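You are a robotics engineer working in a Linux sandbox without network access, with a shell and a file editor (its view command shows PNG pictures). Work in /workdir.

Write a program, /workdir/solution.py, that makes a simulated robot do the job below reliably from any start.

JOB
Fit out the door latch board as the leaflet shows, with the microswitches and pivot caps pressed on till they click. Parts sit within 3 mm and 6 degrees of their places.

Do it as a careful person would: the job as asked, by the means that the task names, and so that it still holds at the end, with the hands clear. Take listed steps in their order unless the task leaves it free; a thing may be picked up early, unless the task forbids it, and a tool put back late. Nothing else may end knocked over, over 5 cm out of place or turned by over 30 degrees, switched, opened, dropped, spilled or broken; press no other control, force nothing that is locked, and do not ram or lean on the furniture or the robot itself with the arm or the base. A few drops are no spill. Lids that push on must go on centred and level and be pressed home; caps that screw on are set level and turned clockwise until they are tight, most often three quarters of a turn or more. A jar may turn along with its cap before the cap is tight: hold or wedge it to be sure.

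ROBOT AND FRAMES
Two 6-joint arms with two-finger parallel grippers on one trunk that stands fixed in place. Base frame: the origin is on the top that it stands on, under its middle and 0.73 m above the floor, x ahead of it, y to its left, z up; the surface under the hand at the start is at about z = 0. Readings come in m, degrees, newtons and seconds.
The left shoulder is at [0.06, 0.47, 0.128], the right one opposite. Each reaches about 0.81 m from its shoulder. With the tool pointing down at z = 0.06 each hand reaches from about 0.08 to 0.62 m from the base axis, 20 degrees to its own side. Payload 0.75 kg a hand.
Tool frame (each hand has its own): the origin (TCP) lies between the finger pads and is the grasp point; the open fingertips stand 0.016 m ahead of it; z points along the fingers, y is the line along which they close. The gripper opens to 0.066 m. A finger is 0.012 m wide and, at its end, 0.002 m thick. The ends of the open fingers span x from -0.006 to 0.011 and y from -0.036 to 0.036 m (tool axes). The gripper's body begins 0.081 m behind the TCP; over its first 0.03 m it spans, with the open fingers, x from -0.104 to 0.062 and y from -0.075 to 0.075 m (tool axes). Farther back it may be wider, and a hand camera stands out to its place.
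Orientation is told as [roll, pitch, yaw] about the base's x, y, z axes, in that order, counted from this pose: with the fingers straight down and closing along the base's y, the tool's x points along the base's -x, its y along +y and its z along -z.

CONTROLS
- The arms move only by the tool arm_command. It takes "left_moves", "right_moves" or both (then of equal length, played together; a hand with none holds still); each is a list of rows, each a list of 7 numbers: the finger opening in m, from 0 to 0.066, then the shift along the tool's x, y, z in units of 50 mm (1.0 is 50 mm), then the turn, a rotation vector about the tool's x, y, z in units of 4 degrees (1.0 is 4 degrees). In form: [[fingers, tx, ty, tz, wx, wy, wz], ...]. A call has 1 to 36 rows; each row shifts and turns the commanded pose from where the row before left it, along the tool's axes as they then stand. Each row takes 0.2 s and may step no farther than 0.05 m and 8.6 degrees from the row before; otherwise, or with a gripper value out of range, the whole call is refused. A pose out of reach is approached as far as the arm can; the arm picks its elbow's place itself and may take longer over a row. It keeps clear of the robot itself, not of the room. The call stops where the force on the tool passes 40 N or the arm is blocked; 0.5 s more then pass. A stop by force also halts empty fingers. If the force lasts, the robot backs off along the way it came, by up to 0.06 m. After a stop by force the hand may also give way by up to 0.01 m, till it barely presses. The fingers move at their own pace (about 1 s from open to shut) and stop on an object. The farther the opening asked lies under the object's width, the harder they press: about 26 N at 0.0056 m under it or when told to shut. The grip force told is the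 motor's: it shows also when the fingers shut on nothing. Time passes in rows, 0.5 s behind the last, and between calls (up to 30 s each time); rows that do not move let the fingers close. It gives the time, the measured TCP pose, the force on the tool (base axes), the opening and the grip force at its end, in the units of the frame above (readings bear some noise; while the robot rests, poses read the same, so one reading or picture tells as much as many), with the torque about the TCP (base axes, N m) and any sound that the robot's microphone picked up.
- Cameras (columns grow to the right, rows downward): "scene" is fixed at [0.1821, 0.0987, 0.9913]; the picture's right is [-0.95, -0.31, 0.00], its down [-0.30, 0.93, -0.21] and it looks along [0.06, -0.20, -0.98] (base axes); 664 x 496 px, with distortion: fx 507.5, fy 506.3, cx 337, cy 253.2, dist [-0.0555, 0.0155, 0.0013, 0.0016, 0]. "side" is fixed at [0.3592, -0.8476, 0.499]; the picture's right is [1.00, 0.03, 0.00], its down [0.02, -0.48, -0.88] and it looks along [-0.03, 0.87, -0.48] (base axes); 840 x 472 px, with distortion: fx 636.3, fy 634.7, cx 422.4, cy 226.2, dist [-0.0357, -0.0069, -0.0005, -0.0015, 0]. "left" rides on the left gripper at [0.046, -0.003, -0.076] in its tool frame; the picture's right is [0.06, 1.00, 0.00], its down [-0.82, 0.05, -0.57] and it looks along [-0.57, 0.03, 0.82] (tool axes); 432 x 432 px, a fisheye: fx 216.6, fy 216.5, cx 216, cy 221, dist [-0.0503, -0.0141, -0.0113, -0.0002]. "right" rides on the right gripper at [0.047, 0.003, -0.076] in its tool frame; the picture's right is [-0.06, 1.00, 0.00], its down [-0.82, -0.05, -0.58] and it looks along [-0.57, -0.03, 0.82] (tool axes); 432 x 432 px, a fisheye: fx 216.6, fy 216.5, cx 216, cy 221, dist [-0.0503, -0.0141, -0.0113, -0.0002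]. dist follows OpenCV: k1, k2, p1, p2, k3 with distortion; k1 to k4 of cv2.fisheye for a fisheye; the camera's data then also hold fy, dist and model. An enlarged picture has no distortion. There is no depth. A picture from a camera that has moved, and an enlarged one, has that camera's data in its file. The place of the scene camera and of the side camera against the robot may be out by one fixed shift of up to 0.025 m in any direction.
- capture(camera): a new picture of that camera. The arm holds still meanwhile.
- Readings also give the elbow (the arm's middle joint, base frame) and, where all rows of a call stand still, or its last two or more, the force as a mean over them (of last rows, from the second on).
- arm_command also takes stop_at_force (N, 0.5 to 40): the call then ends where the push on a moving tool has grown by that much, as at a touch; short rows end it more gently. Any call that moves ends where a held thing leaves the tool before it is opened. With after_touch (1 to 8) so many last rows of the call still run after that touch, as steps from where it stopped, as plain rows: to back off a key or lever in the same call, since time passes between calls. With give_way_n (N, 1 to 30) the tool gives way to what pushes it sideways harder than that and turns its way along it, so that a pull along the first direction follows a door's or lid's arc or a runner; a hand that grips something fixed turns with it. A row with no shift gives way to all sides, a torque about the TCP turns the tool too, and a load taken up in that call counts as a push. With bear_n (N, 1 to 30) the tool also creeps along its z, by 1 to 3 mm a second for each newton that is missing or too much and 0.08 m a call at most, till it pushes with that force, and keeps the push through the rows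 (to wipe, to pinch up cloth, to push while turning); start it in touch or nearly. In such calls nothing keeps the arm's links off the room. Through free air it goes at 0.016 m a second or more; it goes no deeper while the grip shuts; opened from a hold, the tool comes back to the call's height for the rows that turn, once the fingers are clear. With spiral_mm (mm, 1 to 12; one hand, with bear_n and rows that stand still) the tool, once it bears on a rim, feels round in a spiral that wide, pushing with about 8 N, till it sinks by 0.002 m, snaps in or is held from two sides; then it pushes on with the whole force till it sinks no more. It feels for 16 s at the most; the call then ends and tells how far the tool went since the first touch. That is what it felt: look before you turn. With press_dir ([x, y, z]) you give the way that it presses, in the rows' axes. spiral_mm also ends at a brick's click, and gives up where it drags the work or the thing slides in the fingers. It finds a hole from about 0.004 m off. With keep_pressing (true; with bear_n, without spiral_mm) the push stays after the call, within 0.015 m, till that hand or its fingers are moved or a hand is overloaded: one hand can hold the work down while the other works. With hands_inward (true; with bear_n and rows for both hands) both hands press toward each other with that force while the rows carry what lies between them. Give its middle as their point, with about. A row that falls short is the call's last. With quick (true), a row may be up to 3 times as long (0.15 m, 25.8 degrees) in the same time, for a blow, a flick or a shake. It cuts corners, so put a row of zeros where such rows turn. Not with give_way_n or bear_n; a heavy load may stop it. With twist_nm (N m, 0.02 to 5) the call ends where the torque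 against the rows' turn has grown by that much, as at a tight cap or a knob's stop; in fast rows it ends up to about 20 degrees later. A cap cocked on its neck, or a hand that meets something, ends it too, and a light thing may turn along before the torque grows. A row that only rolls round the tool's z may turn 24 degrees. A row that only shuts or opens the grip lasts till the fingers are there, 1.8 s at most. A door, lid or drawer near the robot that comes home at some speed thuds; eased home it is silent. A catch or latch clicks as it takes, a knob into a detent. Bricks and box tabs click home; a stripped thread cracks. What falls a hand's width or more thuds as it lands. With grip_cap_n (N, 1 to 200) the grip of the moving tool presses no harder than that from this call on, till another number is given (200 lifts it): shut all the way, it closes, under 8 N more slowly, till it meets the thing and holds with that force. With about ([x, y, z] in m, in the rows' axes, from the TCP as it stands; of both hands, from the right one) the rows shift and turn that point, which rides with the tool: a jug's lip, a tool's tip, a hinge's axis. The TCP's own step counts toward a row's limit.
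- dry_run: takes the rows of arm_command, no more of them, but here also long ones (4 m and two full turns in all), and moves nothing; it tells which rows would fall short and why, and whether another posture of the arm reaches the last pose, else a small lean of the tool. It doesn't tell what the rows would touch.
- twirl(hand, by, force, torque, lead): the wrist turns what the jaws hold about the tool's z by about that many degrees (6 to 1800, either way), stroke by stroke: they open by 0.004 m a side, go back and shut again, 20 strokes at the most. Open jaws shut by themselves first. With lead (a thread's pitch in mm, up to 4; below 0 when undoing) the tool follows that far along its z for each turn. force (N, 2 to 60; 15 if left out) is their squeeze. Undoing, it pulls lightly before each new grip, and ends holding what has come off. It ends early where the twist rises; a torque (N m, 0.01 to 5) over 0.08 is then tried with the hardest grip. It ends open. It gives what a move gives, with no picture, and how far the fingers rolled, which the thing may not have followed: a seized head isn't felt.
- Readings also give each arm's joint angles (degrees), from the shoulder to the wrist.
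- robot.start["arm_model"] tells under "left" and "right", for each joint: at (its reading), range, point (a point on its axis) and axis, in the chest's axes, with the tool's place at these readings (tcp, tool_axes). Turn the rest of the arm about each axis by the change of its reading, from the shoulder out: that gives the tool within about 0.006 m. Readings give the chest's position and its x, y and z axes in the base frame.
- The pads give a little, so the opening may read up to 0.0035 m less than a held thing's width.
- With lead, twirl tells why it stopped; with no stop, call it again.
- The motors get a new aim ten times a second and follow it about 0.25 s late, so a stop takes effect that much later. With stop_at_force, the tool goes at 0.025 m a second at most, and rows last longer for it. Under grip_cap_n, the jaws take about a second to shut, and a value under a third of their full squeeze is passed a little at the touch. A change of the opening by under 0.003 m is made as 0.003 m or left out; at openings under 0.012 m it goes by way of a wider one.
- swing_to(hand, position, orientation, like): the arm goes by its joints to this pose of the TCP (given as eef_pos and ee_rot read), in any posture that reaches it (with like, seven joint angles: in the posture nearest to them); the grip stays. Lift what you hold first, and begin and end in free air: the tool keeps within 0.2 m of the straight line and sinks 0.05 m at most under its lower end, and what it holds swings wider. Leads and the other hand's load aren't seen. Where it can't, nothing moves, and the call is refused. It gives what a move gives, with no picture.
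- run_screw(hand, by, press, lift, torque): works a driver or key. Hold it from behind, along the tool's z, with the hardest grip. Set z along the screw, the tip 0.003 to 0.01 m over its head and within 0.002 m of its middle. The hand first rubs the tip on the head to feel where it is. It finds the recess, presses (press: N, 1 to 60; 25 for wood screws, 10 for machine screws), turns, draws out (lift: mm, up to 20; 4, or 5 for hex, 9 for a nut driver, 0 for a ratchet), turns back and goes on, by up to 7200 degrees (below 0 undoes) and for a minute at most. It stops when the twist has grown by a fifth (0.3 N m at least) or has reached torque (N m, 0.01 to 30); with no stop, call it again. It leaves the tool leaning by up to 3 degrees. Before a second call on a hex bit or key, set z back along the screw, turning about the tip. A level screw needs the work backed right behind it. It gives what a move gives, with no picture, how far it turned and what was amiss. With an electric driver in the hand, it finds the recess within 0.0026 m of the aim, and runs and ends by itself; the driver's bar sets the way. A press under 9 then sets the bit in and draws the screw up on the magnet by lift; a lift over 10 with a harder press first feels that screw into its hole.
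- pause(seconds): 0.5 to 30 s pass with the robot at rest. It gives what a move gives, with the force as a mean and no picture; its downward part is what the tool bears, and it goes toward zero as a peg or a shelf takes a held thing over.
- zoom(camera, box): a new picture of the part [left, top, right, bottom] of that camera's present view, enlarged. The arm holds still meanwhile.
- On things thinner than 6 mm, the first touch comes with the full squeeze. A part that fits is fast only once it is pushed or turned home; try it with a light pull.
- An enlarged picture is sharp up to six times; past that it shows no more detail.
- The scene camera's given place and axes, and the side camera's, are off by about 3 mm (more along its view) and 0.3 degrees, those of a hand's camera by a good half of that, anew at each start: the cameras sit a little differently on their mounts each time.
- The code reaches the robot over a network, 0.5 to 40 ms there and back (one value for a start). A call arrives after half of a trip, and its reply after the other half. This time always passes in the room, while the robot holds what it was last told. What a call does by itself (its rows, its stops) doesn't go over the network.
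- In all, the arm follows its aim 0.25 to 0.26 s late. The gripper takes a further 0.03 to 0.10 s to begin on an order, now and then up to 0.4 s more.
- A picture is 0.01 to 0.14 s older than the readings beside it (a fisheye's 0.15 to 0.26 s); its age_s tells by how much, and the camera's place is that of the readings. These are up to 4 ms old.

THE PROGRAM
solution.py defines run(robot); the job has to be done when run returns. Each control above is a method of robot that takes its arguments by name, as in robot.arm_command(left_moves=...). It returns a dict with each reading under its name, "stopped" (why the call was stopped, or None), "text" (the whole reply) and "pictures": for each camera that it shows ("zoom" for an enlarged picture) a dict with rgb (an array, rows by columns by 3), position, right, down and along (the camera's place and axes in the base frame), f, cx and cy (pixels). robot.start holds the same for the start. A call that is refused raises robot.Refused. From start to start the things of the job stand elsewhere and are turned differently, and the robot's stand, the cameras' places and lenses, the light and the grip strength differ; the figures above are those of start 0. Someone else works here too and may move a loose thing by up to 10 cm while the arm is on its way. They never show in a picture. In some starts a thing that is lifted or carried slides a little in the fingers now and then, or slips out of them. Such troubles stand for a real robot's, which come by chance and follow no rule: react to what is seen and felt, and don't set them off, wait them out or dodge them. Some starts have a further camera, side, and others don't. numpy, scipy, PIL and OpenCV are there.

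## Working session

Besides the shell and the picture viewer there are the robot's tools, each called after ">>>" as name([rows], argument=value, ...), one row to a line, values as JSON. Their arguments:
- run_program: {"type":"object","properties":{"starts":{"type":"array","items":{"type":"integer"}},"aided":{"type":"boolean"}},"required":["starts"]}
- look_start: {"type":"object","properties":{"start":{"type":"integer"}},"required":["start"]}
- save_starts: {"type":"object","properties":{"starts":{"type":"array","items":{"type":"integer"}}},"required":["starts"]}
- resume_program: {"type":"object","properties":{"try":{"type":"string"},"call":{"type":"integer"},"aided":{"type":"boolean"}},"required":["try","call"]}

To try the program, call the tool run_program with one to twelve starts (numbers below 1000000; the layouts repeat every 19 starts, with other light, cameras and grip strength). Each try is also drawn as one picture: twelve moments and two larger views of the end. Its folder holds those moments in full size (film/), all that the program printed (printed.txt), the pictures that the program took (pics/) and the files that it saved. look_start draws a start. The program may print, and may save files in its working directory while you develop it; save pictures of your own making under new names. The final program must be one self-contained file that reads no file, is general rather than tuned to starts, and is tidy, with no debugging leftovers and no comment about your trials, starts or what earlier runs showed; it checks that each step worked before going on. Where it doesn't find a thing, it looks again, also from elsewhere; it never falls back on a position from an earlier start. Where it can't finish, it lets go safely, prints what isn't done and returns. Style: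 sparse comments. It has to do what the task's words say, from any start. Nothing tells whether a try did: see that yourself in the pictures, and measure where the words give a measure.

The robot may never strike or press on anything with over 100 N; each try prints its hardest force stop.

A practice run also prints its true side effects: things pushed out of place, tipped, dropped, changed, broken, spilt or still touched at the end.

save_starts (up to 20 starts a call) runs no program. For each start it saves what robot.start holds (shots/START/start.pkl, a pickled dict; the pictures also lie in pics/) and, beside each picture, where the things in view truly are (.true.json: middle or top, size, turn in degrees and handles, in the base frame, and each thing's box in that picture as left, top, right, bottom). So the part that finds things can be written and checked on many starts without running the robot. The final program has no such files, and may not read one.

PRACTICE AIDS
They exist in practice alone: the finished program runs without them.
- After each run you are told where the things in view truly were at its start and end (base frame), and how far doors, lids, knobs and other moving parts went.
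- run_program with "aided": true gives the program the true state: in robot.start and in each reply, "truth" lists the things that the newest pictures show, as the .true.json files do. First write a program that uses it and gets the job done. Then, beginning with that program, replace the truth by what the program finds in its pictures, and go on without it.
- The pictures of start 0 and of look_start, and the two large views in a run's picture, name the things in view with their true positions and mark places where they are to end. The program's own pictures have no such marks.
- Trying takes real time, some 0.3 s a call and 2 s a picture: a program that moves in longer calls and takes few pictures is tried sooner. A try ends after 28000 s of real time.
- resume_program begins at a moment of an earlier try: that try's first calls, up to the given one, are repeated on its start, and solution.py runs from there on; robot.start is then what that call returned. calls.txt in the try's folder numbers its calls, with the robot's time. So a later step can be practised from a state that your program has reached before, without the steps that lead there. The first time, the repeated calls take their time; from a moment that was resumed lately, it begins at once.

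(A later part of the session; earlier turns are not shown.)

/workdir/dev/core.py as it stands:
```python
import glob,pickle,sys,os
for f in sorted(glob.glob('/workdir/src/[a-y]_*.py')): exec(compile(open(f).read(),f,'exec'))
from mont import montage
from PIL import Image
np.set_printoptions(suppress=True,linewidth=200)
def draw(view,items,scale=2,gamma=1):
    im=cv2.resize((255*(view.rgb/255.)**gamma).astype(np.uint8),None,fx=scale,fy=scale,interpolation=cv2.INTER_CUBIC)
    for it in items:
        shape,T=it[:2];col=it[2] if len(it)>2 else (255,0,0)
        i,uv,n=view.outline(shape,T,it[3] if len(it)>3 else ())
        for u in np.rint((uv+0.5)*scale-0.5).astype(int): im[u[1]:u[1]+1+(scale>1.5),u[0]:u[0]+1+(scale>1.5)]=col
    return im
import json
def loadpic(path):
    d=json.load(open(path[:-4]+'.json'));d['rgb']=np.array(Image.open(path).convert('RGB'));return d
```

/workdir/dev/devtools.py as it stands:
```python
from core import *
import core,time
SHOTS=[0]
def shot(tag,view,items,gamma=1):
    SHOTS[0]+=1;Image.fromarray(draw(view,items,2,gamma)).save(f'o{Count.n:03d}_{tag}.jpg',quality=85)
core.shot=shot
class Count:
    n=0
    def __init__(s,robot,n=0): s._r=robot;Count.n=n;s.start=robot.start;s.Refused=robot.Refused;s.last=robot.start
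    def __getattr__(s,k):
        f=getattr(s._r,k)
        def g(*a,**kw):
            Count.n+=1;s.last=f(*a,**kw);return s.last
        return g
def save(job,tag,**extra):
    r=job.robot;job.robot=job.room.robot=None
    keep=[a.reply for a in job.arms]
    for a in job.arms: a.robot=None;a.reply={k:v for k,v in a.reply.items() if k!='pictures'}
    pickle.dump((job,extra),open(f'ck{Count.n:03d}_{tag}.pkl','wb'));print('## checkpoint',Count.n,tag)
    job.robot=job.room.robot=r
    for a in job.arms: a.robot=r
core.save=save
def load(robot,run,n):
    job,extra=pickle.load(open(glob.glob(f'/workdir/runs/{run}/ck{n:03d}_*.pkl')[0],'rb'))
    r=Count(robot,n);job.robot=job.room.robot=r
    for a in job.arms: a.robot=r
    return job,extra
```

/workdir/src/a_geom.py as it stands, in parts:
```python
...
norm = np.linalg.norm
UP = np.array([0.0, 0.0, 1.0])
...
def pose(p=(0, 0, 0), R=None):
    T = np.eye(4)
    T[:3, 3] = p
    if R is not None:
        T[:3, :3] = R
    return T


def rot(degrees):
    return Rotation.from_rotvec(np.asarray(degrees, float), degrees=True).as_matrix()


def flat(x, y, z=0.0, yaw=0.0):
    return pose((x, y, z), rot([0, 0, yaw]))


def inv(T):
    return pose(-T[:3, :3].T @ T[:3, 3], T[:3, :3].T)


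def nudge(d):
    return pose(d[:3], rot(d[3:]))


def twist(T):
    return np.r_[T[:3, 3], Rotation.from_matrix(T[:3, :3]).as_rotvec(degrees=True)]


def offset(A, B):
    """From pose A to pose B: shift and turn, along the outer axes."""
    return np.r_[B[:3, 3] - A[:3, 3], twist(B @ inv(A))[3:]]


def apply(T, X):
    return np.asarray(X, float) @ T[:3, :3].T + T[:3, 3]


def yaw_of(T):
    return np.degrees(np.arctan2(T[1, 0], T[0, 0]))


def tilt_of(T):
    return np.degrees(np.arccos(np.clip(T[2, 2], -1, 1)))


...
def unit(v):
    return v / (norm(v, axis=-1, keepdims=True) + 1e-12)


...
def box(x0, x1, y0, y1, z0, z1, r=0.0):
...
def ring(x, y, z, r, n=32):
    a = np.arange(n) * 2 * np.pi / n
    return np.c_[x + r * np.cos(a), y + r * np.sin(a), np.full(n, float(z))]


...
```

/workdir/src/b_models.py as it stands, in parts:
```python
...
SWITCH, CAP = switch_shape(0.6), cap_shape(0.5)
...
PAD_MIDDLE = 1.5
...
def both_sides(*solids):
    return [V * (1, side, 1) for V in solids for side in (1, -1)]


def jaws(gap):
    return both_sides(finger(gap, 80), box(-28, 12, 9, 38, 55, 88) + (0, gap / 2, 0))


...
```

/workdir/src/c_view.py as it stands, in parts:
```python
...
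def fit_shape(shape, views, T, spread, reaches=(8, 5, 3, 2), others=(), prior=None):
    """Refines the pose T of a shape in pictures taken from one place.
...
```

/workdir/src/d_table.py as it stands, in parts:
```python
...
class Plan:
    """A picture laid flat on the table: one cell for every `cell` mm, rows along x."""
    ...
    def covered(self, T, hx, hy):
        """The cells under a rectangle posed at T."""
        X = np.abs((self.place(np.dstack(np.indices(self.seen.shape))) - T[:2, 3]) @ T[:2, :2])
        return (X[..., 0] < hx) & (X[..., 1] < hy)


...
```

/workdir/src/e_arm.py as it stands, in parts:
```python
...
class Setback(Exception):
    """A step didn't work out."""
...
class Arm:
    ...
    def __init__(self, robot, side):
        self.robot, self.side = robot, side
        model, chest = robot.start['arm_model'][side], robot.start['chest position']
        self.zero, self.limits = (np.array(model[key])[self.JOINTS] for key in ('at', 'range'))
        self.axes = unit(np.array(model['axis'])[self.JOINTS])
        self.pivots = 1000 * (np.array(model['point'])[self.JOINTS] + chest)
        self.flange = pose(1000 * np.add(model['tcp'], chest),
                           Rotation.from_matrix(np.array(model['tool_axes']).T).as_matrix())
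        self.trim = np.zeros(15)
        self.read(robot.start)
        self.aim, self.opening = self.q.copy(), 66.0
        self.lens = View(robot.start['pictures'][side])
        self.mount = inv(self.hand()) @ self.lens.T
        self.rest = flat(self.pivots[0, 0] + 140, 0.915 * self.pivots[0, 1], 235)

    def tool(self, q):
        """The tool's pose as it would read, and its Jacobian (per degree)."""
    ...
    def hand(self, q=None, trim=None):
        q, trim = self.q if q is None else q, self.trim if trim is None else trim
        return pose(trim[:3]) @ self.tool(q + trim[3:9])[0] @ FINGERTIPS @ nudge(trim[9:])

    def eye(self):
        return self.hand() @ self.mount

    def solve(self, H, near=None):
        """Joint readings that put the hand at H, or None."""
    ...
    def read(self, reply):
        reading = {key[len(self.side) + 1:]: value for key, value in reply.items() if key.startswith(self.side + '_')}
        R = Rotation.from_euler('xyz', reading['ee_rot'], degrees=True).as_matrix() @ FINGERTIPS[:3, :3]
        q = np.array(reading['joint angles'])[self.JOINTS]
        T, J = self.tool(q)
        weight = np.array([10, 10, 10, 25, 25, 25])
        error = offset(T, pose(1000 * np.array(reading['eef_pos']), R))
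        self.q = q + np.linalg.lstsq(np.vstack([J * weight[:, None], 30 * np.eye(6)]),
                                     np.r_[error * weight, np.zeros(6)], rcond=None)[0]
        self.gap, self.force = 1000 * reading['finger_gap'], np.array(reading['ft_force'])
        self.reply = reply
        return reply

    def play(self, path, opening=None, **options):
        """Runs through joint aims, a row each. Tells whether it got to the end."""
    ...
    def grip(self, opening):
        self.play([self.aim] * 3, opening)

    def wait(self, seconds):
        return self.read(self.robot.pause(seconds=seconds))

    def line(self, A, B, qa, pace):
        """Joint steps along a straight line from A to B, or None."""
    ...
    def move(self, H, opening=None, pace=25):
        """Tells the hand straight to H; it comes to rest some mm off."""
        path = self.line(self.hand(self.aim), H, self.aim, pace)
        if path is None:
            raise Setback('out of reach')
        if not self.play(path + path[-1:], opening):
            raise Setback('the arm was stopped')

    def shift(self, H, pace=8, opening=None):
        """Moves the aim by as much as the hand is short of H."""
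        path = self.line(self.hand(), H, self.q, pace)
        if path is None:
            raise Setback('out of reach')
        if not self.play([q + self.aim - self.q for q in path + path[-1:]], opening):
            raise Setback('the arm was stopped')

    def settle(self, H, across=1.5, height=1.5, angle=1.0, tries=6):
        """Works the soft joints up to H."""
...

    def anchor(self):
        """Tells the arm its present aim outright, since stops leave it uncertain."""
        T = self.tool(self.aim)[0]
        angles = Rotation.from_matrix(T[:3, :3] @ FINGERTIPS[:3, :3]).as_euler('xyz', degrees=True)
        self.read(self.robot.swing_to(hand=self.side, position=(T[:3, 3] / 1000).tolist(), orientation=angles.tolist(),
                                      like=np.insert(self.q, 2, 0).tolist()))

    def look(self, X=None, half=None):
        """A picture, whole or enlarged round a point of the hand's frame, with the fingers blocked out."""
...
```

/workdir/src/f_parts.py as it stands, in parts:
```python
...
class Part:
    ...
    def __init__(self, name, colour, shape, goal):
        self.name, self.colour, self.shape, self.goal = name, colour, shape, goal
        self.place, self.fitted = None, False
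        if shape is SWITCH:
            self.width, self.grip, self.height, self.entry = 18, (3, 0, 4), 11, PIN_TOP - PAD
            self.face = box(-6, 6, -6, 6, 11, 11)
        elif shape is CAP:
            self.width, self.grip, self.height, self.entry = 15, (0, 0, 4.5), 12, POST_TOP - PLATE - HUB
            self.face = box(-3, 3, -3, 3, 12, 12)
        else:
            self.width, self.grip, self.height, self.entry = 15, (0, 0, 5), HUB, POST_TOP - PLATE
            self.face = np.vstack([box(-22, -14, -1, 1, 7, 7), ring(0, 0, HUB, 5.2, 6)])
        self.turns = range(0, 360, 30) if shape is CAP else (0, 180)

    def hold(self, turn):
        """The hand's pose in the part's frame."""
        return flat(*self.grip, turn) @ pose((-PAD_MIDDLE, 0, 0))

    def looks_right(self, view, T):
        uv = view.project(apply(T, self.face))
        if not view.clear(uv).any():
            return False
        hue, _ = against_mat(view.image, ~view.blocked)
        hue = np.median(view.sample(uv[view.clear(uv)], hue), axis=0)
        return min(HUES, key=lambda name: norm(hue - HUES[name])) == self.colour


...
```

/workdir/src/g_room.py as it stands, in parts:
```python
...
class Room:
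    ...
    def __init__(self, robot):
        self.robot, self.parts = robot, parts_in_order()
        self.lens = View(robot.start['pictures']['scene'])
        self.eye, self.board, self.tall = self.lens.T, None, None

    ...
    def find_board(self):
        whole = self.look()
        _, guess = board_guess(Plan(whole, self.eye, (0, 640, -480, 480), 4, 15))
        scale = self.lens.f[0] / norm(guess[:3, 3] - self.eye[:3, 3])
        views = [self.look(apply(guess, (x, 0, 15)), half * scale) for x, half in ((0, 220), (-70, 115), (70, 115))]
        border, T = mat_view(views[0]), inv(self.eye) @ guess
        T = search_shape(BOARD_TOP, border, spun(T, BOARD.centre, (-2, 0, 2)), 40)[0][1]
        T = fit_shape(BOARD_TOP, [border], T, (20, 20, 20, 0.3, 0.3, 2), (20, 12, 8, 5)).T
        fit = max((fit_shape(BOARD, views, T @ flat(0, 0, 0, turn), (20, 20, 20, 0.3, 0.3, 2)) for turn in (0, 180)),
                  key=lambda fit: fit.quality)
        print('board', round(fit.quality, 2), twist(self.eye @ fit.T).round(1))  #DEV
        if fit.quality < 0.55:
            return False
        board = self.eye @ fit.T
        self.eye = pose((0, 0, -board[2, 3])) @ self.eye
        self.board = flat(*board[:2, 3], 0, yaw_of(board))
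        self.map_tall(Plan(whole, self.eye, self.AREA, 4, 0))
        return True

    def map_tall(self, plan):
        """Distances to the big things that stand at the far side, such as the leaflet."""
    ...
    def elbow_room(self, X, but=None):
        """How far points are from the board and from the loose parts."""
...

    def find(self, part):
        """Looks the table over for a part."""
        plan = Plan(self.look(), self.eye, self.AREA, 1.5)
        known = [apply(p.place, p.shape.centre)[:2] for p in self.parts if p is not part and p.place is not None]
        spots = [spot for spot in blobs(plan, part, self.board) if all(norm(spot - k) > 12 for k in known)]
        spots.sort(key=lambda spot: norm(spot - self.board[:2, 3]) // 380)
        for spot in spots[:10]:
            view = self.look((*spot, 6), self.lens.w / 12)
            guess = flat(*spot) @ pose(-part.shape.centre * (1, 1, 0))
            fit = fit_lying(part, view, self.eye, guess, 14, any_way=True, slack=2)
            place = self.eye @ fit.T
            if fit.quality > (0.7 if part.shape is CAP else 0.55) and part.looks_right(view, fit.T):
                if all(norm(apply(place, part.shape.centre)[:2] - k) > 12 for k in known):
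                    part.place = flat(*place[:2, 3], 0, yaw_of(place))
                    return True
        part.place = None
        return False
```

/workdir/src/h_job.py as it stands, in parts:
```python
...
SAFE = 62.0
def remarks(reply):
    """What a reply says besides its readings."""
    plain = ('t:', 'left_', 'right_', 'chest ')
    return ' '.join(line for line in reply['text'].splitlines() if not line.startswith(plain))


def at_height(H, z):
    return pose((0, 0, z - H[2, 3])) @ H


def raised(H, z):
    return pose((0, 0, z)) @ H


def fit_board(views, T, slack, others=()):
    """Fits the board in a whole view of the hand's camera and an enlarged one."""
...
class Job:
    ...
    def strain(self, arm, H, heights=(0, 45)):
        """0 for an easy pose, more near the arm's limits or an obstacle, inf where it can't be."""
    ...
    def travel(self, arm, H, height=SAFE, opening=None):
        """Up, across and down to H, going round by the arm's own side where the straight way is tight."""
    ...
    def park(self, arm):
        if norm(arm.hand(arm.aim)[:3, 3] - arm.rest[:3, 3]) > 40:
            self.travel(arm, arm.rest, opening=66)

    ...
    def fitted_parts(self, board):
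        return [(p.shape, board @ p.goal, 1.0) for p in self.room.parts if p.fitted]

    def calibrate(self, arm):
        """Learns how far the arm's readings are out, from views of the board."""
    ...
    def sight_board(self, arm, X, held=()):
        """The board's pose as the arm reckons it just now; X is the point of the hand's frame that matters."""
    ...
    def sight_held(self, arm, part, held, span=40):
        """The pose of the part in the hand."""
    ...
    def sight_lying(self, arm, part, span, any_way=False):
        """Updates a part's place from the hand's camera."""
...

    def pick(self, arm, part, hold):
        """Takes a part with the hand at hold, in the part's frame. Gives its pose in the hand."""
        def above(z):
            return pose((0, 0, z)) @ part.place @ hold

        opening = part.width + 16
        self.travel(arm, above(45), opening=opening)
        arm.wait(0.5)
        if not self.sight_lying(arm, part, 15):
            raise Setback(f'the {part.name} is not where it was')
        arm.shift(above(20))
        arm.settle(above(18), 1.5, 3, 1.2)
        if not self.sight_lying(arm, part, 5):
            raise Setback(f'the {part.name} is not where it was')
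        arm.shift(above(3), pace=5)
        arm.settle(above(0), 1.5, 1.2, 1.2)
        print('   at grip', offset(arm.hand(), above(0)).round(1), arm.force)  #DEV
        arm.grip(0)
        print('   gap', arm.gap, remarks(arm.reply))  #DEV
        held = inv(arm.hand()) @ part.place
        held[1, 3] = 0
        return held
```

```bash
cd /workdir; cat $(ls -d runs/* | tail -1)/printed.txt | head -30
```

```text
-- 2 0
s [ 2.1  0.8 10.5  0.   0.   0. ] aim [-2.4 -1.3  3.6] F [ 1.8 -1.4 -0.7] t 107.8 
spiral [ 6.4  2.6  7.5  1.7 -1.3  0.5] aim [-4.2  2.9  6.6] F [ 4.8 -7.2  8.8] t 125.6 the left tool went since the first touch: [-0.0001, -0.0022, -0.0002]
hold [ 6.3  2.5  7.5  1.7 -1.3  0.5] aim [ 0.1 -0.1  0. ] F [ 4.7 -5.4  8.3] t 126.5 
up [-1.5 -4.2 10.4 -0.1  1.   0.3] aim [ 6.7 -7.8 17.2] F [-1.8  1.7 -1.9] t 127.9 
anch [ 1.1 -2.7 11.7  0.1  0.4  0.3] aim [ 5.3 -5.2 15.8] F [-2.5  1.8 -1.7] t 128.6 
   held 0.85 [-0.06 -0.08 -0.08 -0.38  1.19  0.04] gap 16.8
-- 0 2
s [ 0.   1.9 10.6 -0.  -0.  -0.3] aim [ 4.  -2.  17.7] F [ 4.6 -7.  -1.3] t 130.7 
spiral [ 5.  -3.7  7.   1.5 -2.1  0.4] aim [ 9.6  2.8 21.2] F [0.8 0.5 7.5] t 141.8 the left tool went since the first touch: [-0.0077, -0.0027, -0.0005]
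hold [ 5.  -3.7  7.1  1.4 -2.1  0.3] aim [ 0.1 -0.  -0.1] F [-0.4  0.7  8.5] t 142.7 
up [ -0.9 -11.    9.6  -0.4  -0.1   0. ] aim [ 7.2 -5.8 17.5] F [-2.3  4.  -2.2] t 144.1 
anch [-0.1 -9.1 11.3 -0.1 -0.2  0.1] aim [ 5.4 -5.  15.8] F [-2.4  3.1 -1.3] t 144.8 
   held 0.85 [-0.2   0.01  0.31 -0.08  1.01 -0.07] gap 16.8
-- 0 -2
s [ 0.  -1.8 13.   0.1 -0.  -0.2] aim [ 5.  -3.1  9.3] F [-4.4  6.  -0.4] t 147.8 
spiral [ 0.   0.9  1.7  0.6 -1.   0.3] aim [ 2.3 -3.1 20.5] F [-0.9  1.7  3.6] t 153.8 the left tool went since the first touch: [0.0004, 0.0022, -0.0058] stopped in row 3 (left hand): it sank and bears again, or is held from two sides; the commanded pose is now the measured one
hold [ 0.   0.9  1.8  0.6 -1.   0.3] aim [-0.   0.  -0.1] F [-1.7  1.3  0.7] t 154.8 
up [-2.5 -1.8 12.2 -0.  -0.   0. ] aim [ 2.7 -2.5  9.6] F [ 0.3 -1.4 -3. ] t 156.1 
anch [-2.2 -1.6 12.5  0.  -0.1  0. ] aim [ 2.6 -2.2  9.2] F [ 0.9 -1.6  0.2] t 156.9 
   held 0.88 [-0.03 -0.07  0.1  -0.34  0.81  0.15] gap 16.8
-- -1.5 1.5
s [-3.5  1.5 11.4 -0.2  0.3  0.1] aim [ 0.4 -5.8  9. ] F [-1.7  2.8  0.5] t 163.7 
spiral [-0.6  0.3  1.8  1.1 -1.1  0.1] aim [ 1.5 -3.  18.5] F [-0.6  0.   4.4] t 171.8 the left tool went since the first touch: [-0.0033, 0.0002, -0.0057] stopped in row 3 (left hand): it sank and bears again, or is held from two sides; the commanded pose is now the measured one
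hold [-0.4  0.3  2.   1.  -1.2  0.1] aim [ 0.1  0.2 -0.2] F [-1.3  0.1  1.3] t 172.8 
up [-3.4 -3.3 11.   0.  -0.1 -0. ] aim [ 3.6 -2.7 10.8] F [-0.8  0.4 -3.5] t 174.1 
anch [-4.3 -2.3 11.   0.3  0.1 -0.1] aim [ 2.7 -3.6 10.8] F [ 0.4 -1.  -0.8] t 174.9 
   held 0.88 [-0.02  0.01  0.14 -0.03  0.52  0.16] gap 16.8
-- 1.5 -2.5
s [ 1.8 -2.9 11.5 -0.1  0.2 -0. ] aim [ 1.9 -6.8 10.4] F [-3.8  5.5 -1.1] t 178.8 
```

```bash
cd /workdir; cat > solution.py <<'E'
import sys; sys.path.insert(0,'/workdir/dev')
from devtools import *
def run(robot):
    job,x=load(robot,'011_start14',91);room=job.room
    rng=np.random.default_rng(0)
    a=job.arms[x['arm']];p=room.parts[x['part']];held=x['held'];B=x['B']
    H=B@p.goal@inv(held);G=B@p.goal
    def log(tag):
        e=twist(inv(G)@a.hand()@held);d=offset(a.hand(),a.hand(a.aim))
        return '(%.1f %.1f %.1f|%.0f F%.0f)'%(*e[:3],d[2],a.force[2])
    def step(d,rows=2):
        dq=np.linalg.solve(a.tool(a.q)[1],d);a.play([a.aim+dq*(k+1)/rows for k in range(rows)])
    for trial in range(14):
        a.shift(raised(G@flat(*rng.uniform(-3,3,2))@inv(held),p.entry+25))
        a.shift(raised(H,p.entry+8))
        s=log('');gain=(1,0.6)[trial%2];forced=trial>=8
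        off=np.r_[2.2*unit(rng.normal(size=2)),0,0,0,0] if forced else np.zeros(6)
        for it in range(25):
            miss=offset(a.hand(),H);h=-miss[2]-p.entry
            if h<-2.5: break
            if h<0.4: off[:]=0
            miss=miss+off;lat=norm(miss[:2])
            if h>4: dz=-min(h-3,4)
            elif h>0.4 and lat>0.8: dz=np.clip(1.5-h,-1,0.5)
            else: dz=-2 if a.force[2]<4 else 0 if a.force[2]<6 else 1
            d=gain*miss;d[2]=dz;step(d);s+=log('')
        print(trial,'gain',gain,'forced' if forced else '','steps',it,s)
        for k in range(3):
            miss=offset(a.hand(),H);miss[2]=7;step(miss*(.5,.5,1,.5,.5,.5))
        print('    up',log(''))
    job.sight_held(a,p,held)
E
```

```text
(no output)
```

>>> resume_program(try="011_start14", call=91, aided=true)

```text
start 14: the program ran to its end; ended at 363 s after 265 calls; force stops 0; side effects: latch grey is still touched; picture: runs/014_start14/film.png
truly, at the start (base frame, m): orange latch lever middle [0.294, -0.206, 0.007], turned 117.0 degrees; yellow latch lever middle [0.485, -0.046, 0.007], turned -71.0 degrees; grey microswitch middle [0.237, 0.172, 0.006], turned -102.0 degrees; red microswitch middle [0.448, 0.076, 0.006], turned -47.0 degrees; blue microswitch middle [0.219, 0.0, 0.006], turned -105.0 degrees; pivot cap middle [0.356, -0.219, 0.006], turned -15.0 degrees; pivot cap middle [0.418, -0.178, 0.006], turned 143.0 degrees; diode carton middle [0.639, -0.34, 0.025], turned -99.0 degrees; fan wheel middle [0.374, 0.381, 0.024], turned -90.0 degrees; terminal cover middle [0.259, 0.39, 0.007], turned -90.0 degrees; leaflet middle [0.651, 0.019, 0.133], turned -85.0 degrees; coupler carton middle [0.629, -0.47, 0.03], turned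 -87.0 degrees; orange thrust collar middle [0.259, 0.445, 0.004], turned -90.0 degrees; foot carton middle [0.739, -0.33, 0.025], turned -86.0 degrees; thumb nut middle [0.389, 0.48, 0.01], turned -90.0 degrees; blue spacer middle [0.259, 0.49, 0.01], turned -90.0 degrees
truly, at the end (base frame, m): orange latch lever middle [0.294, -0.206, 0.007], turned 117.0 degrees; yellow latch lever middle [0.485, -0.046, 0.007], turned -71.0 degrees; grey microswitch middle [0.38, 0.098, 0.042], turned -90.0 degrees; red microswitch middle [0.448, 0.076, 0.006], turned -47.0 degrees; blue microswitch middle [0.219, 0.0, 0.006], turned -105.0 degrees; pivot cap middle [0.356, -0.219, 0.006], turned -15.0 degrees; pivot cap middle [0.418, -0.178, 0.006], turned 143.0 degrees; leaflet middle [0.651, 0.019, 0.133], turned -85.0 degrees; fan wheel middle [0.374, 0.381, 0.024], turned -90.0 degrees; terminal cover middle [0.259, 0.39, 0.007], turned -90.0 degrees; fuse carton middle [0.639, 0.34, 0.018], turned -84.0 degrees; orange thrust collar middle [0.259, 0.445, 0.004], turned -90.0 degrees; thumb nut middle [0.389, 0.48, 0.01], turned -90.0 degrees; gold bearing strap middle [0.324, 0.51, 0.006], turned -95.0 degrees; lamp carton middle [0.744, 0.34, 0.048], turned -90.0 degrees; new mica cover middle [0.389, -0.735, 0.006], turned -86.0 degrees
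4.9|-4 F1)(-0.7 0.1 2.7|-4 F1)
    up (-1.8 -1.6 10.2|10 F-2)
9 gain 0.6 forced steps 24 (3.0 1.2 28.7|-1 F-1)(2.6 0.6 27.2|-4 F0)(-0.4 -0.5 23.4|-4 F1)(-0.8 -0.4 20.2|-4 F0)(-0.5 -0.6 17.3|-6 F2)(-1.6 -1.6 12.4|-5 F2)(-2.6 -2.1 10.7|-5 F4)(-2.6 -2.1 10.7|-6 F6)(-0.1 -0.2 8.9|-5 F1)(-0.9 -1.1 8.0|-4 F3)(-0.8 -1.3 7.9|-4 F3)(-0.9 -1.6 8.0|-6 F5)(-0.9 -1.6 8.0|-6 F5)(-0.8 -2.5 7.7|-5 F4)(-0.7 -2.5 7.8|-6 F5)(-0.6 -2.4 7.8|-5 F3)(0.4 -1.5 7.7|-4 F4)(0.5 -1.3 7.7|-4 F3)(0.6 -1.3 7.8|-4 F2)(0.6 -1.3 7.7|-3 F1)(0.7 -0.0 8.0|-3 F2)(0.2 0.7 6.7|-3 F1)(0.2 1.0 6.5|-5 F8)(0.2 1.0 6.5|-4 F6)(-0.0 0.7 5.0|-3 F2)(0.0 0.8 4.7|-4 F2)
    up (-2.0 -3.4 9.9|11 F-4)
10 gain 1 forced steps 15 (5.6 3.5 27.8|0 F1)(-1.1 -2.0 22.7|2 F-0)(-0.9 -0.4 21.8|-2 F1)(0.5 0.3 17.7|-1 F2)(3.1 -0.4 15.5|-3 F1)(4.2 -1.2 13.2|-5 F1)(2.4 -2.3 10.2|-5 F2)(1.5 -1.8 9.5|-5 F1)(1.7 -1.6 7.6|-5 F4)(2.4 -1.2 7.8|-7 F10)(2.4 -1.1 7.9|-7 F7)(1.7 -1.0 7.8|-6 F4)(1.5 -1.0 7.8|-6 F6)(-1.1 -0.1 7.6|-5 F1)(-1.1 0.1 7.0|-7 F2)(-0.8 0.3 2.8|-4 F2)
    up (-2.1 -1.9 10.6|9 F-2)
11 gain 0.6 forced steps 23 (3.4 5.8 27.0|2 F1)(-0.4 2.5 21.0|4 F-1)(-0.9 -0.7 18.9|2 F0)(-0.5 -0.5 17.3|-1 F1)(0.9 -1.2 17.1|-4 F3)(0.8 -1.5 13.2|-4 F1)(0.5 -1.7 10.1|-4 F2)(0.3 -2.1 8.1|-4 F2)(0.2 -2.1 7.9|-6 F7)(0.2 -2.1 7.9|-5 F5)(0.4 -1.9 7.8|-5 F7)(0.6 -1.8 7.7|-4 F7)(0.8 -2.7 7.6|-3 F3)(0.8 -3.0 7.7|-5 F5)(0.9 -3.0 7.8|-5 F5)(0.9 -2.6 7.7|-4 F4)(0.8 -2.2 7.7|-4 F4)(0.9 -1.3 7.7|-3 F4)(0.9 -1.2 7.8|-3 F2)(0.1 -1.0 7.8|-2 F1)(-0.8 0.3 6.2|-0 F1)(-0.7 0.7 6.0|-2 F3)(-0.2 0.6 4.8|-3 F3)(-0.0 0.7 2.0|-2 F5)
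    up (-1.1 -1.0 8.1|13 F-3)
12 gain 1 forced steps 9 (1.5 4.7 31.4|-3 F1)(-1.3 2.4 28.1|-3 F2)(-2.2 1.6 25.6|-4 F2)(-2.4 1.6 21.4|-4 F2)(-1.5 0.2 16.5|-3 F2)(-1.1 2.1 12.6|-4 F3)(-1.7 1.7 9.0|-2 F2)(-0.9 0.2 7.0|-2 F2)(-0.9 -0.2 6.9|-4 F2)(-0.9 -0.0 3.7|-3 F0)
    up (-1.3 -2.6 8.9|13 F-3)
13 gain 0.6 forced steps 24 (3.3 3.7 24.9|4 F0)(-0.4 2.4 19.5|6 F-0)(-1.4 1.9 17.8|4 F-0)(-2.2 1.4 17.7|-0 F1)(-2.5 1.1 15.1|-2 F0)(-2.0 1.7 11.9|-2 F2)(-2.0 2.0 10.8|-3 F2)(-1.9 1.9 9.9|-3 F2)(-1.6 1.7 9.6|-4 F2)(-1.0 1.6 8.1|-4 F2)(-1.0 0.5 8.0|-4 F2)(-1.0 -0.2 7.8|-3 F1)(-1.0 -0.3 7.8|-2 F2)(-1.0 -0.4 7.7|-2 F1)(-1.0 -0.6 7.7|-1 F0)(-1.0 -0.7 7.7|-1 F0)(-1.1 -0.8 7.8|-0 F-0)(-1.2 -0.9 8.2|-0 F1)(-1.1 -0.6 8.3|0 F1)(-1.1 -0.6 8.3|1 F1)(-1.1 -0.5 8.4|1 F0)(-1.0 -0.4 8.3|1 F-0)(-1.0 2.7 8.5|2 F1)(-1.1 2.6 8.5|2 F1)(-1.1 2.6 8.5|2 F-0)(-1.1 2.4 8.5|3 F1)
    up (-5.8 1.6 18.4|14 F-4)
   held 0.92 [ 0.17 -0.08 -0.15 -0.32 -0.3   0.05] gap 16.8
```

```bash
cd /workdir; cat $(ls -d runs/* | tail -1)/printed.txt | head -22
```

```text
0 gain 1  steps 7 (0.6 0.4 22.5|-5 F1)(1.5 0.1 19.7|-6 F2)(-0.1 -2.4 13.4|-4 F1)(1.1 0.6 12.2|-6 F1)(1.1 0.7 10.3|-6 F2)(-0.0 -0.2 8.0|-4 F1)(-0.4 -0.0 6.2|-4 F2)(-0.6 -0.0 4.8|-5 F2)
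    up (-2.2 -2.6 10.7|10 F-2)
1 gain 0.6  steps 10 (2.9 3.8 29.6|-3 F0)(-0.2 1.2 23.5|-1 F-0)(0.5 -0.1 20.9|-2 F0)(2.1 2.4 19.9|-5 F2)(0.5 1.1 15.8|-5 F1)(0.0 0.8 11.8|-5 F2)(0.2 0.8 11.2|-6 F2)(-0.5 0.4 9.3|-6 F2)(-0.3 0.7 7.7|-6 F2)(-0.1 0.7 5.8|-6 F2)(0.0 0.8 3.2|-6 F1)
    up (-1.7 -3.5 9.5|9 F-2)
2 gain 1  steps 8 (4.1 2.9 24.6|2 F0)(0.4 -0.3 21.2|1 F-0)(1.2 1.3 21.2|-3 F2)(-0.4 1.9 20.2|-6 F2)(-2.3 0.6 15.6|-5 F2)(-1.1 1.1 12.0|-6 F2)(-0.1 0.2 10.3|-6 F2)(0.7 0.9 7.5|-5 F2)(-0.0 -0.0 4.1|-3 F2)
    up (-2.4 -6.6 11.5|10 F-2)
3 gain 0.6  steps 12 (4.4 2.9 25.9|1 F0)(1.3 1.0 22.0|1 F-0)(0.9 0.8 22.0|-3 F1)(0.2 -0.3 18.9|-3 F1)(0.7 0.2 16.1|-5 F2)(-0.8 1.4 11.9|-5 F1)(-0.4 1.6 11.1|-5 F2)(-0.1 1.8 10.1|-5 F2)(-0.8 1.1 8.3|-4 F2)(-0.9 0.1 7.1|-3 F1)(-0.9 -0.1 6.8|-4 F1)(-0.1 0.1 5.9|-6 F2)(-0.1 0.4 4.4|-6 F2)
    up (-1.5 -4.3 9.2|10 F-2)
4 gain 1  steps 11 (4.2 4.2 27.2|0 F1)(0.3 1.2 25.6|-2 F1)(-0.6 0.6 24.7|-5 F3)(0.1 -0.8 19.6|-4 F1)(0.0 1.0 15.9|-4 F2)(-0.5 0.8 12.2|-5 F2)(-1.5 -0.0 9.5|-4 F1)(-1.0 0.1 8.4|-3 F1)(0.3 1.0 7.5|-2 F1)(0.3 0.9 7.4|-4 F1)(-0.8 0.2 6.3|-5 F1)(-0.3 -0.1 4.3|-5 F1)
    up (-1.7 -4.6 11.4|9 F-2)
5 gain 0.6  steps 14 (4.7 2.1 28.8|-1 F1)(4.3 1.4 26.4|-2 F0)(2.2 -1.9 24.4|-4 F1)(1.4 -1.4 19.5|-3 F0)(0.7 -0.0 17.5|-5 F2)(-0.6 0.8 14.0|-6 F2)(-0.3 1.3 10.6|-6 F2)(-0.8 0.9 8.4|-5 F1)(-0.9 0.8 8.2|-4 F1)(-1.0 -1.6 8.2|-3 F1)(-0.7 -0.3 7.9|-3 F1)(-0.6 0.3 7.8|-2 F1)(0.0 0.9 7.6|-4 F2)(0.6 1.5 7.4|-6 F3)(-0.1 0.8 4.7|-5 F2)
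    up (-2.0 -3.7 9.8|11 F-3)
6 gain 1  steps 10 (5.3 3.9 31.5|-4 F2)(1.3 -1.0 27.7|-4 F1)(-0.9 -3.1 22.3|-3 F-0)(0.5 -0.4 18.7|-3 F1)(1.5 0.6 14.6|-3 F0)(0.9 0.6 12.3|-5 F1)(-0.7 0.2 9.1|-3 F2)(-0.4 0.6 8.4|-5 F1)(-0.8 -0.1 6.7|-5 F2)(0.0 0.7 5.0|-5 F2)(-0.7 0.8 2.1|-4 F3)
    up (-1.1 -0.9 8.1|11 F-3)
7 gain 0.6  steps 12 (4.6 1.7 30.6|-3 F1)(3.5 0.7 27.5|-4 F2)(1.6 -0.8 23.9|-4 F0)(2.0 -0.3 20.9|-5 F2)(1.7 -0.2 16.5|-5 F2)(0.1 -0.5 13.6|-6 F2)(-0.6 -0.2 10.4|-6 F2)(-0.9 0.4 8.3|-6 F3)(-0.9 0.4 8.2|-5 F3)(-0.8 0.4 8.1|-5 F1)(-0.7 0.3 6.8|-3 F0)(-0.1 0.9 6.5|-5 F2)(-0.1 0.7 4.8|-5 F1)
    up (-2.5 -3.7 10.6|10 F-3)
8 gain 1 forced steps 13 (3.7 3.0 21.2|6 F0)(-1.9 -1.7 14.4|8 F0)(-3.3 0.3 14.8|4 F-1)(-2.4 1.0 14.5|0 F0)(-2.7 0.7 12.0|-1 F0)(-2.0 1.4 10.8|-2 F0)(-1.3 2.0 9.8|-3 F1)(-0.8 3.9 8.8|-3 F0)(-0.8 1.1 7.8|-2 F1)(-0.7 -0.1 5.4|1 F1)(-0.7 0.0 5.5|-1 F-1)(-0.8 0.0 5.4|-3 F-0)(-0.7 0.0 4.9|-4 F1)(-0.7 0.1 2.7|-4 F1)
    up (-1.8 -1.6 10.2|10 F-2)
9 gain 0.6 forced steps 24 (3.0 1.2 28.7|-1 F-1)(2.6 0.6 27.2|-4 F0)(-0.4 -0.5 23.4|-4 F1)(-0.8 -0.4 20.2|-4 F0)(-0.5 -0.6 17.3|-6 F2)(-1.6 -1.6 12.4|-5 F2)(-2.6 -2.1 10.7|-5 F4)(-2.6 -2.1 10.7|-6 F6)(-0.1 -0.2 8.9|-5 F1)(-0.9 -1.1 8.0|-4 F3)(-0.8 -1.3 7.9|-4 F3)(-0.9 -1.6 8.0|-6 F5)(-0.9 -1.6 8.0|-6 F5)(-0.8 -2.5 7.7|-5 F4)(-0.7 -2.5 7.8|-6 F5)(-0.6 -2.4 7.8|-5 F3)(0.4 -1.5 7.7|-4 F4)(0.5 -1.3 7.7|-4 F3)(0.6 -1.3 7.8|-4 F2)(0.6 -1.3 7.7|-3 F1)(0.7 -0.0 8.0|-3 F2)(0.2 0.7 6.7|-3 F1)(0.2 1.0 6.5|-5 F8)(0.2 1.0 6.5|-4 F6)(-0.0 0.7 5.0|-3 F2)(0.0 0.8 4.7|-4 F2)
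    up (-2.0 -3.4 9.9|11 F-4)
10 gain 1 forced steps 15 (5.6 3.5 27.8|0 F1)(-1.1 -2.0 22.7|2 F-0)(-0.9 -0.4 21.8|-2 F1)(0.5 0.3 17.7|-1 F2)(3.1 -0.4 15.5|-3 F1)(4.2 -1.2 13.2|-5 F1)(2.4 -2.3 10.2|-5 F2)(1.5 -1.8 9.5|-5 F1)(1.7 -1.6 7.6|-5 F4)(2.4 -1.2 7.8|-7 F10)(2.4 -1.1 7.9|-7 F7)(1.7 -1.0 7.8|-6 F4)(1.5 -1.0 7.8|-6 F6)(-1.1 -0.1 7.6|-5 F1)(-1.1 0.1 7.0|-7 F2)(-0.8 0.3 2.8|-4 F2)
    up (-2.1 -1.9 10.6|9 F-2)
```

```bash
cd /workdir; export OMP_NUM_THREADS=1; python - <<'E'
p='/workdir/src/f_parts.py';s=open(p).read()
old=s[s.index("    def hold(self, turn):"):s.index("    def looks_right")]
new='''    def hold(self, turn, lean=(0, 0, 0)):
        """The hand's pose in the part's frame, with the open fingertips clear of the table."""
        H = pose(self.grip, rot(lean)) @ flat(0, 0, 0, turn) @ pose((-PAD_MIDDLE, 0, 0))
        return raised(H, max(1.5 - apply(H, finger_ends(self.opening))[:, 2].min(), 0))

'''
s=s.replace(old,new).replace("18, (3, 0, 4), 11","18, (4, 0, 4), 11")
s=s.replace("        self.turns = range(0, 360, 30) if shape is CAP else (0, 180)\n","        self.turns = range(0, 360, 30) if shape is CAP else (0, 180)\n        self.opening, self.clicks = self.width + 14, shape in (SWITCH, CAP)\n")
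open(p,'w').write(s)
p='/workdir/src/b_models.py';s=open(p).read()
s=s.replace('''def jaws(gap):''','''def finger_ends(gap):
    return np.vstack(both_sides(box(-7.6, 9.4, gap / 2, gap / 2 + 3, 0, 0)[::2]))


def jaws(gap):''')
open(p,'w').write(s)
p='/workdir/src/a_geom.py';s=open(p).read()
s=s.replace('''def nudge(d):''','''def raised(T, z):
    return pose((0, 0, z)) @ T


def at_height(T, z):
    return raised(T, z - T[2, 3])


def nudge(d):''')
open(p,'w').write(s)
p='/workdir/src/h_job.py';s=open(p).read()
s=s.replace('''def at_height(H, z):
    return pose((0, 0, z - H[2, 3])) @ H


def raised(H, z):
    return pose((0, 0, z)) @ H


''','')
s=s[:s.index("    def pick(self")]+'''    def pick(self, arm, part, hold):
        """Takes a part with the hand at hold, in the part's frame. Gives its pose in the hand."""
        def above(z):
            return raised(part.place @ hold, z)

        self.travel(arm, above(45), opening=part.opening)
        arm.wait(0.5)
        if not self.sight_lying(arm, part, 15):
            raise Setback(f'the {part.name} is not where it was')
        arm.shift(above(24))
        arm.settle(above(20), 2, 4, 1.5, 3)
        if not self.sight_lying(arm, part, 5):
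            raise Setback(f'the {part.name} is not where it was')
        self.lower(arm, above(0))
        print('   at grip', offset(arm.hand(), above(0)).round(1), arm.force)  #DEV
        arm.grip(0)
        print('   gap', arm.gap, remarks(arm.reply))  #DEV
        held = inv(arm.hand()) @ part.place
        held[:3, 3] -= (0, apply(held, part.grip)[1], 0)
        if abs(arm.gap + 1.3 - part.width) > 2:
            raise Setback(f'the fingers missed the {part.name}')
        arm.load = part
        self.rise(arm, 16)
        return self.sight_held(arm, part, held, 60)

    def lower(self, arm, H, across=1.5):
        """Comes down to H in short steps that keep the hand over it."""
        for _ in range(16):
            miss = offset(arm.hand(), H)
            if miss[2] > -1 and (norm(miss[:2]) < across or arm.load):
                return
            arm.shift(raised(H, -miss[2] - min(-miss[2], 6)))
        if norm(offset(arm.hand(), H)[:3]) > 3:
            raise Setback('the hand does not get down to its place')

    def rise(self, arm, by):
        """Goes straight up, in spite of the joints' play."""
        H = raised(arm.hand(), by)
        for _ in range(10):
            short = H[2, 3] - arm.hand()[2, 3]
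            if short < 3:
                return
            arm.shift(raised(H, min(short, 8) - short))
        raise Setback('the hand does not come up')

    def let_go(self, arm, opening, by):
        for _ in range(2):
            arm.relax()
        arm.load = None
        arm.grip(opening)
        self.rise(arm, by)

    def set_down(self, arm, part, held):
        """Lays the part where a hand can take it well for its seat."""
        spot = self.relay_spot(arm, part, held)
        self.travel(arm, raised(spot @ inv(held), 22))
        arm.wait(0.5)
        held = self.sight_held(arm, part, held)
        self.lower(arm, spot @ inv(held))
        self.touch(arm, spot @ inv(held))
        place = arm.hand() @ held
        part.place = flat(*place[:2, 3], 0, yaw_of(place))
        self.let_go(arm, part.opening + 6, 22)

    def touch(self, arm, H):
        free = np.clip(arm.force[2], 0, 5)
        for _ in range(4):
            if arm.force[2] > free + 2 or arm.hand()[2, 3] < H[2, 3] - 2.5:
                return
            arm.shift(raised(arm.hand(), -2))

    # ------------------------------------------------------------ fitting

    def thread(self, arm, part, H):
        """Feels the part onto its pins or post; H is the hand's pose with the part home."""
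        free, touches = 0.0, 0
        log = ''  #DEV
        for _ in range(30):
            miss = offset(arm.hand(), H)
            over, push = -miss[2] - part.entry, arm.force[2] - free
            log += '(%.1f %.1f %.1f F%.0f)' % (*twist(inv(H) @ arm.hand())[:2], over, arm.force[2])  #DEV
            if over < -2.5 or touches > 12:
                break
            if over > 4:
                free, sink = np.clip(arm.force[2], free, 6), min(over - 3, 4)
            elif over > 1.2 and norm(miss[:2]) > 0.9 and push < 2:
                sink = 0.8
            else:
                sink, touches = np.clip(3.2 - push, -1, 2), touches + 1
            arm.shift(at_height(H, arm.hand()[2, 3] - sink))
        print('   thread', log)  #DEV
        return over < -2.5

    def press(self, arm, H, most):
        """Pushes straight down to H and on, till a click, a force of most or the fingers' sliding."""
        log = ''  #DEV
        for _ in range(30):
            miss = offset(arm.hand(), H)
            log += '(%.1f F%.0f)' % (-miss[2], arm.force[2])  #DEV
            if arm.clicked or arm.force[2] > most or miss[2] > 3.5:
                break
            arm.shift(pose(arm.hand()[:3, 3] - UP * np.clip((most - arm.force[2]) / 2, 1.5, 3.5), rot(miss[3:] / 2) @ arm.hand()[:3, :3]))
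        print('   press', log, arm.clicked, arm.force)  #DEV
        return arm.hand()[2, 3] - H[2, 3]

    def insert(self, arm, part, held):
        self.travel(arm, raised(self.room.board @ part.goal @ inv(held), part.entry + 16))
        for _ in range(4):
            arm.wait(0.5)
            held = self.sight_held(arm, part, held)
            board = self.sight_board(arm, (0, 0, -18), [(part.shape, inv(arm.mount) @ held, 1.0)])
            H = board @ part.goal @ inv(held)
            save(self, 'hover', arm=self.arms.index(arm), part=self.room.parts.index(part), held=held, B=board)  #DEV
            arm.clicked = False
            if self.thread(arm, part, H):
                short = self.press(arm, H, 33 if part.clicks else 10)
                if arm.clicked or short < 2:
                    break
                arm.relax()
            self.rise(arm, H[2, 3] + part.entry + 12 - arm.hand()[2, 3])
        else:
            raise Setback(f'the {part.name} does not go on')
        part.clicked = arm.clicked
        self.let_go(arm, part.opening, 24)
        part.place = self.room.board @ part.goal

    def check(self, arm, part):
        """How far the part sits from its place on the board."""
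        arm.wait(0.5)
        T = inv(arm.eye()) @ self.room.board @ part.goal
        centre = apply(arm.mount @ T, part.shape.centre)
        T = inv(arm.eye()) @ self.sight_board(arm, centre, [(part.shape, T, 1.0)]) @ part.goal
        view = arm.look(centre, np.clip(230 * (part.shape.radius + 6) / norm(apply(T, part.shape.centre)), 40, 100))
        spread = (1, 1, 2, 2, 2, 0.01 if part.shape is CAP else 3)
        fit = fit_shape(part.shape, [view], T, spread, (10, 7, 5, 3, 2), self.fitted_parts(T @ inv(part.goal)))
        print('   check', round(fit.quality, 2), twist(inv(T) @ fit.T).round(1))  #DEV
        shot('check', view, [(part.shape, fit.T)], 0.7)  #DEV
        return twist(inv(T) @ fit.T) if fit.quality > 0.5 else None

    # ------------------------------------------------------------ planning

    def pick_cost(self, arm, part, place, hold):
        H = place @ hold
        room = self.room.elbow_room(apply(H, finger_ends(part.opening)), part)
        return self.strain(arm, H) + max(8 - room, 0) ** 2 / 8

    def seat_holds(self, part):
        """Every arm and upright hold that can bring the part to its seat, with its cost."""
        costs = [(self.strain(arm, self.room.board @ part.goal @ part.hold(turn), (0, 45)), arm, part.hold(turn))
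                 for arm in self.arms for turn in part.turns]
        return sorted((c for c in costs if np.isfinite(c[0])), key=lambda c: c[0])

    def plan(self, part):
        """The cheapest way to take the part: cost, arm, hold, and whether it can go straight to its seat."""
        ways = [(cost + self.pick_cost(arm, part, part.place, hold), arm, hold, True) for cost, arm, hold in self.seat_holds(part)]
        for angle in (0, 6, 12, 18, 24):
            if min(way[0] for way in ways) < 4 + angle / 6:
                break
            for arm, turn, heading in itertools.product(self.arms, part.turns, range(0, 360, 45) if angle else [0]):
                if norm((part.place[:3, 3] - arm.pivots[0])[:2]) < 720:
                    hold = part.hold(turn, rot([0, 0, heading]) @ (angle, 0, 0))
                    cost = 4 + angle / 6 + max(abs(hold[2, 1]) - 0.1, 0) * 8
                    ways.append((cost + self.pick_cost(arm, part, part.place, hold), arm, hold, False))
        return min(ways, key=lambda way: way[0])

    def relay_spot(self, arm, part, held):
        """A free place for the part in this hand, from which a hand can take it to its seat."""
        holds, best = self.seat_holds(part), (np.inf, None)
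        takers = [taker for cost, taker, _ in holds if cost <= holds[0][0] + 1]
        spots = [np.array([x, y, 0.0]) for x in range(140, 500, 20) for y in range(-300, 301, 20)]

        def awkward(spot):
            reach = [abs(norm((spot - a.pivots[0])[:2]) - 420) for a in (arm, *takers)]
            return max(reach[0], min(reach[1:])) + norm(spot - self.room.board[:3, 3]) / 4

        spots = [spot for spot in spots if self.room.is_free(spot, part.shape.radius + 18, part)]
        for spot in sorted(spots, key=awkward)[:25]:
            for yaw in yaw_of(arm.hand() @ held) + np.array([0, 30, -30, 60, -60, 90, -90, 120, -120, 150, -150, 180]):
                place = flat(*spot, yaw) @ pose(-part.shape.centre * (1, 1, 0))
                cost = self.pick_cost(arm, part, place, inv(held))
                if cost < best[0]:
                    cost += min(c - holds[0][0] + self.pick_cost(taker, part, place, hold) for c, taker, hold in holds)
                    best = min(best, (cost, place), key=lambda b: b[0])
                if best[0] < 0.3:
                    return best[1]
        if best[1] is None:
            raise Setback('no place to lay it down')
        return best[1]

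    # ------------------------------------------------------------ the steps

    def use(self, arm):
        for other in self.arms:
            if other is not arm:
                self.park(other)

    def fit(self, part):
        for _ in range(8):
            arm = None
            try:
                if part.place is None:
                    self.use(None)
                    if not self.room.find(part):
                        raise Setback(f'the {part.name} is not to be seen')
                cost, arm, hold, direct = self.plan(part)
                print(part.name, twist(part.place).round()[[0, 1, 5]], arm.side, 'direct' if direct else 'relay', round(cost, 1), 'lean', round(tilt_of(hold)))  #DEV
                if not np.isfinite(cost):
                    raise Setback(f'the {part.name} is out of reach')
                self.use(arm)
                held = self.pick(arm, part, hold)
                if not direct:
                    self.set_down(arm, part, held)
                    continue
                self.insert(arm, part, held)
                self.check(arm, part)
                part.fitted = True
                return True
            except Setback as trouble:
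                print(f'{part.name}: {trouble}')
                save(self, 'setback', part=self.room.parts.index(part))  #DEV
                if arm is not None:
                    if arm.load:
                        return False
                    arm.grip(max(arm.opening, part.opening))
                    self.rise(arm, max(SAFE - arm.hand()[2, 3], 0))
                    arm.anchor()
                part.place = None
        return False

    def run(self):
        for arm in self.arms:
            arm.move(arm.rest)
        self.room.find_board()
        for part in self.room.parts:
            self.room.find(part)
        for arm in self.arms:
            self.calibrate(arm)
            self.park(arm)
        save(self, 'cal')  #DEV
        for part in self.room.parts:
            if not self.fit(part):
                return
        self.use(None)
'''
s=s.replace('''    plain = ('t:', 'left_', 'right_', 'chest ')''','''    plain = ('t:', 'left', 'right', 'chest ')''')
open(p,'w').write(s)
p='/workdir/src/e_arm.py';s=open(p).read()
s=s.replace("        self.trim = np.zeros(15)\n        self.read(robot.start)","        self.trim, self.load, self.clicked = np.zeros(15), None, False\n        self.read(robot.start)")
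s=s.replace("        self.reply = reply\n","        self.reply = reply\n        self.clicked |= any(line.startswith('heard') and ('snap' in line or 'click' in line) for line in reply['text'].splitlines())\n        if 'heard' in reply['text']: print('   ', remarks(reply), reply['t'])  #DEV\n")
s=s.replace('''    def anchor(self):''','''    def relax(self):
        """Takes the push off what the hand touches."""
        q = self.solve(raised(self.hand(), 2), self.q)
        q = self.q if q is None else q
        self.play([self.aim + t * (q - self.aim) for t in (0.34, 0.67, 1)])

    def anchor(self):''')
open(p,'w').write(s)
p='/workdir/src/g_room.py';s=open(p).read()
s=s.replace('''    def find(self, part):''','''    def is_free(self, spot, radius, but):
        """Whether a disc of the table was bare mat at the last look, and no part has come to it since."""
        plan = self.plan
        disc = plan.covered(flat(*spot), radius, radius)
        if but.seen_at is not None:
            disc &= ~plan.covered(flat(*but.seen_at), but.shape.radius + 6, but.shape.radius + 6)
        return (~plan.mat[disc]).mean() < 0.03 and self.elbow_room(spot[None], but) > radius

    def find(self, part):''')
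s=s.replace('''        self.map_tall(Plan(whole, self.eye, self.AREA, 4, 0))''','''        self.plan = Plan(whole, self.eye, self.AREA, 4, 0)
        self.map_tall(self.plan)''')
s=s.replace('''        disc = plan.covered(flat(*spot), radius, radius)
        if but.seen_at is not None:
            disc &= ~plan.covered(flat(*but.seen_at), but.shape.radius + 6, but.shape.radius + 6)
        return (~plan.mat[disc]).mean() < 0.03 and self.elbow_room(spot[None], but) > radius
''','''        cells = np.rint((ring(*spot, radius, 24)[:, :2] - plan.origin) / plan.cell).astype(int)
        patch = plan.mat[cells[:, 0].min():cells[:, 0].max(), cells[:, 1].min():cells[:, 1].max()]
        return patch.mean() > 0.9 and self.elbow_room(spot[None], but) > radius
''')
s=s.replace("self.eye, self.board, self.tall = self.lens.T, None, None","self.eye, self.board, self.plan, self.tall = self.lens.T, None, None, None")
open(p,'w').write(s)
E
cat > solution.py <<'E'
import sys; sys.path.insert(0,'/workdir/dev')
from devtools import *
def run(robot):
    Job(Count(robot)).run()
E
python -c "
import sys; sys.path.insert(0,'dev')
from core import *"
```

```text
(no output)
```

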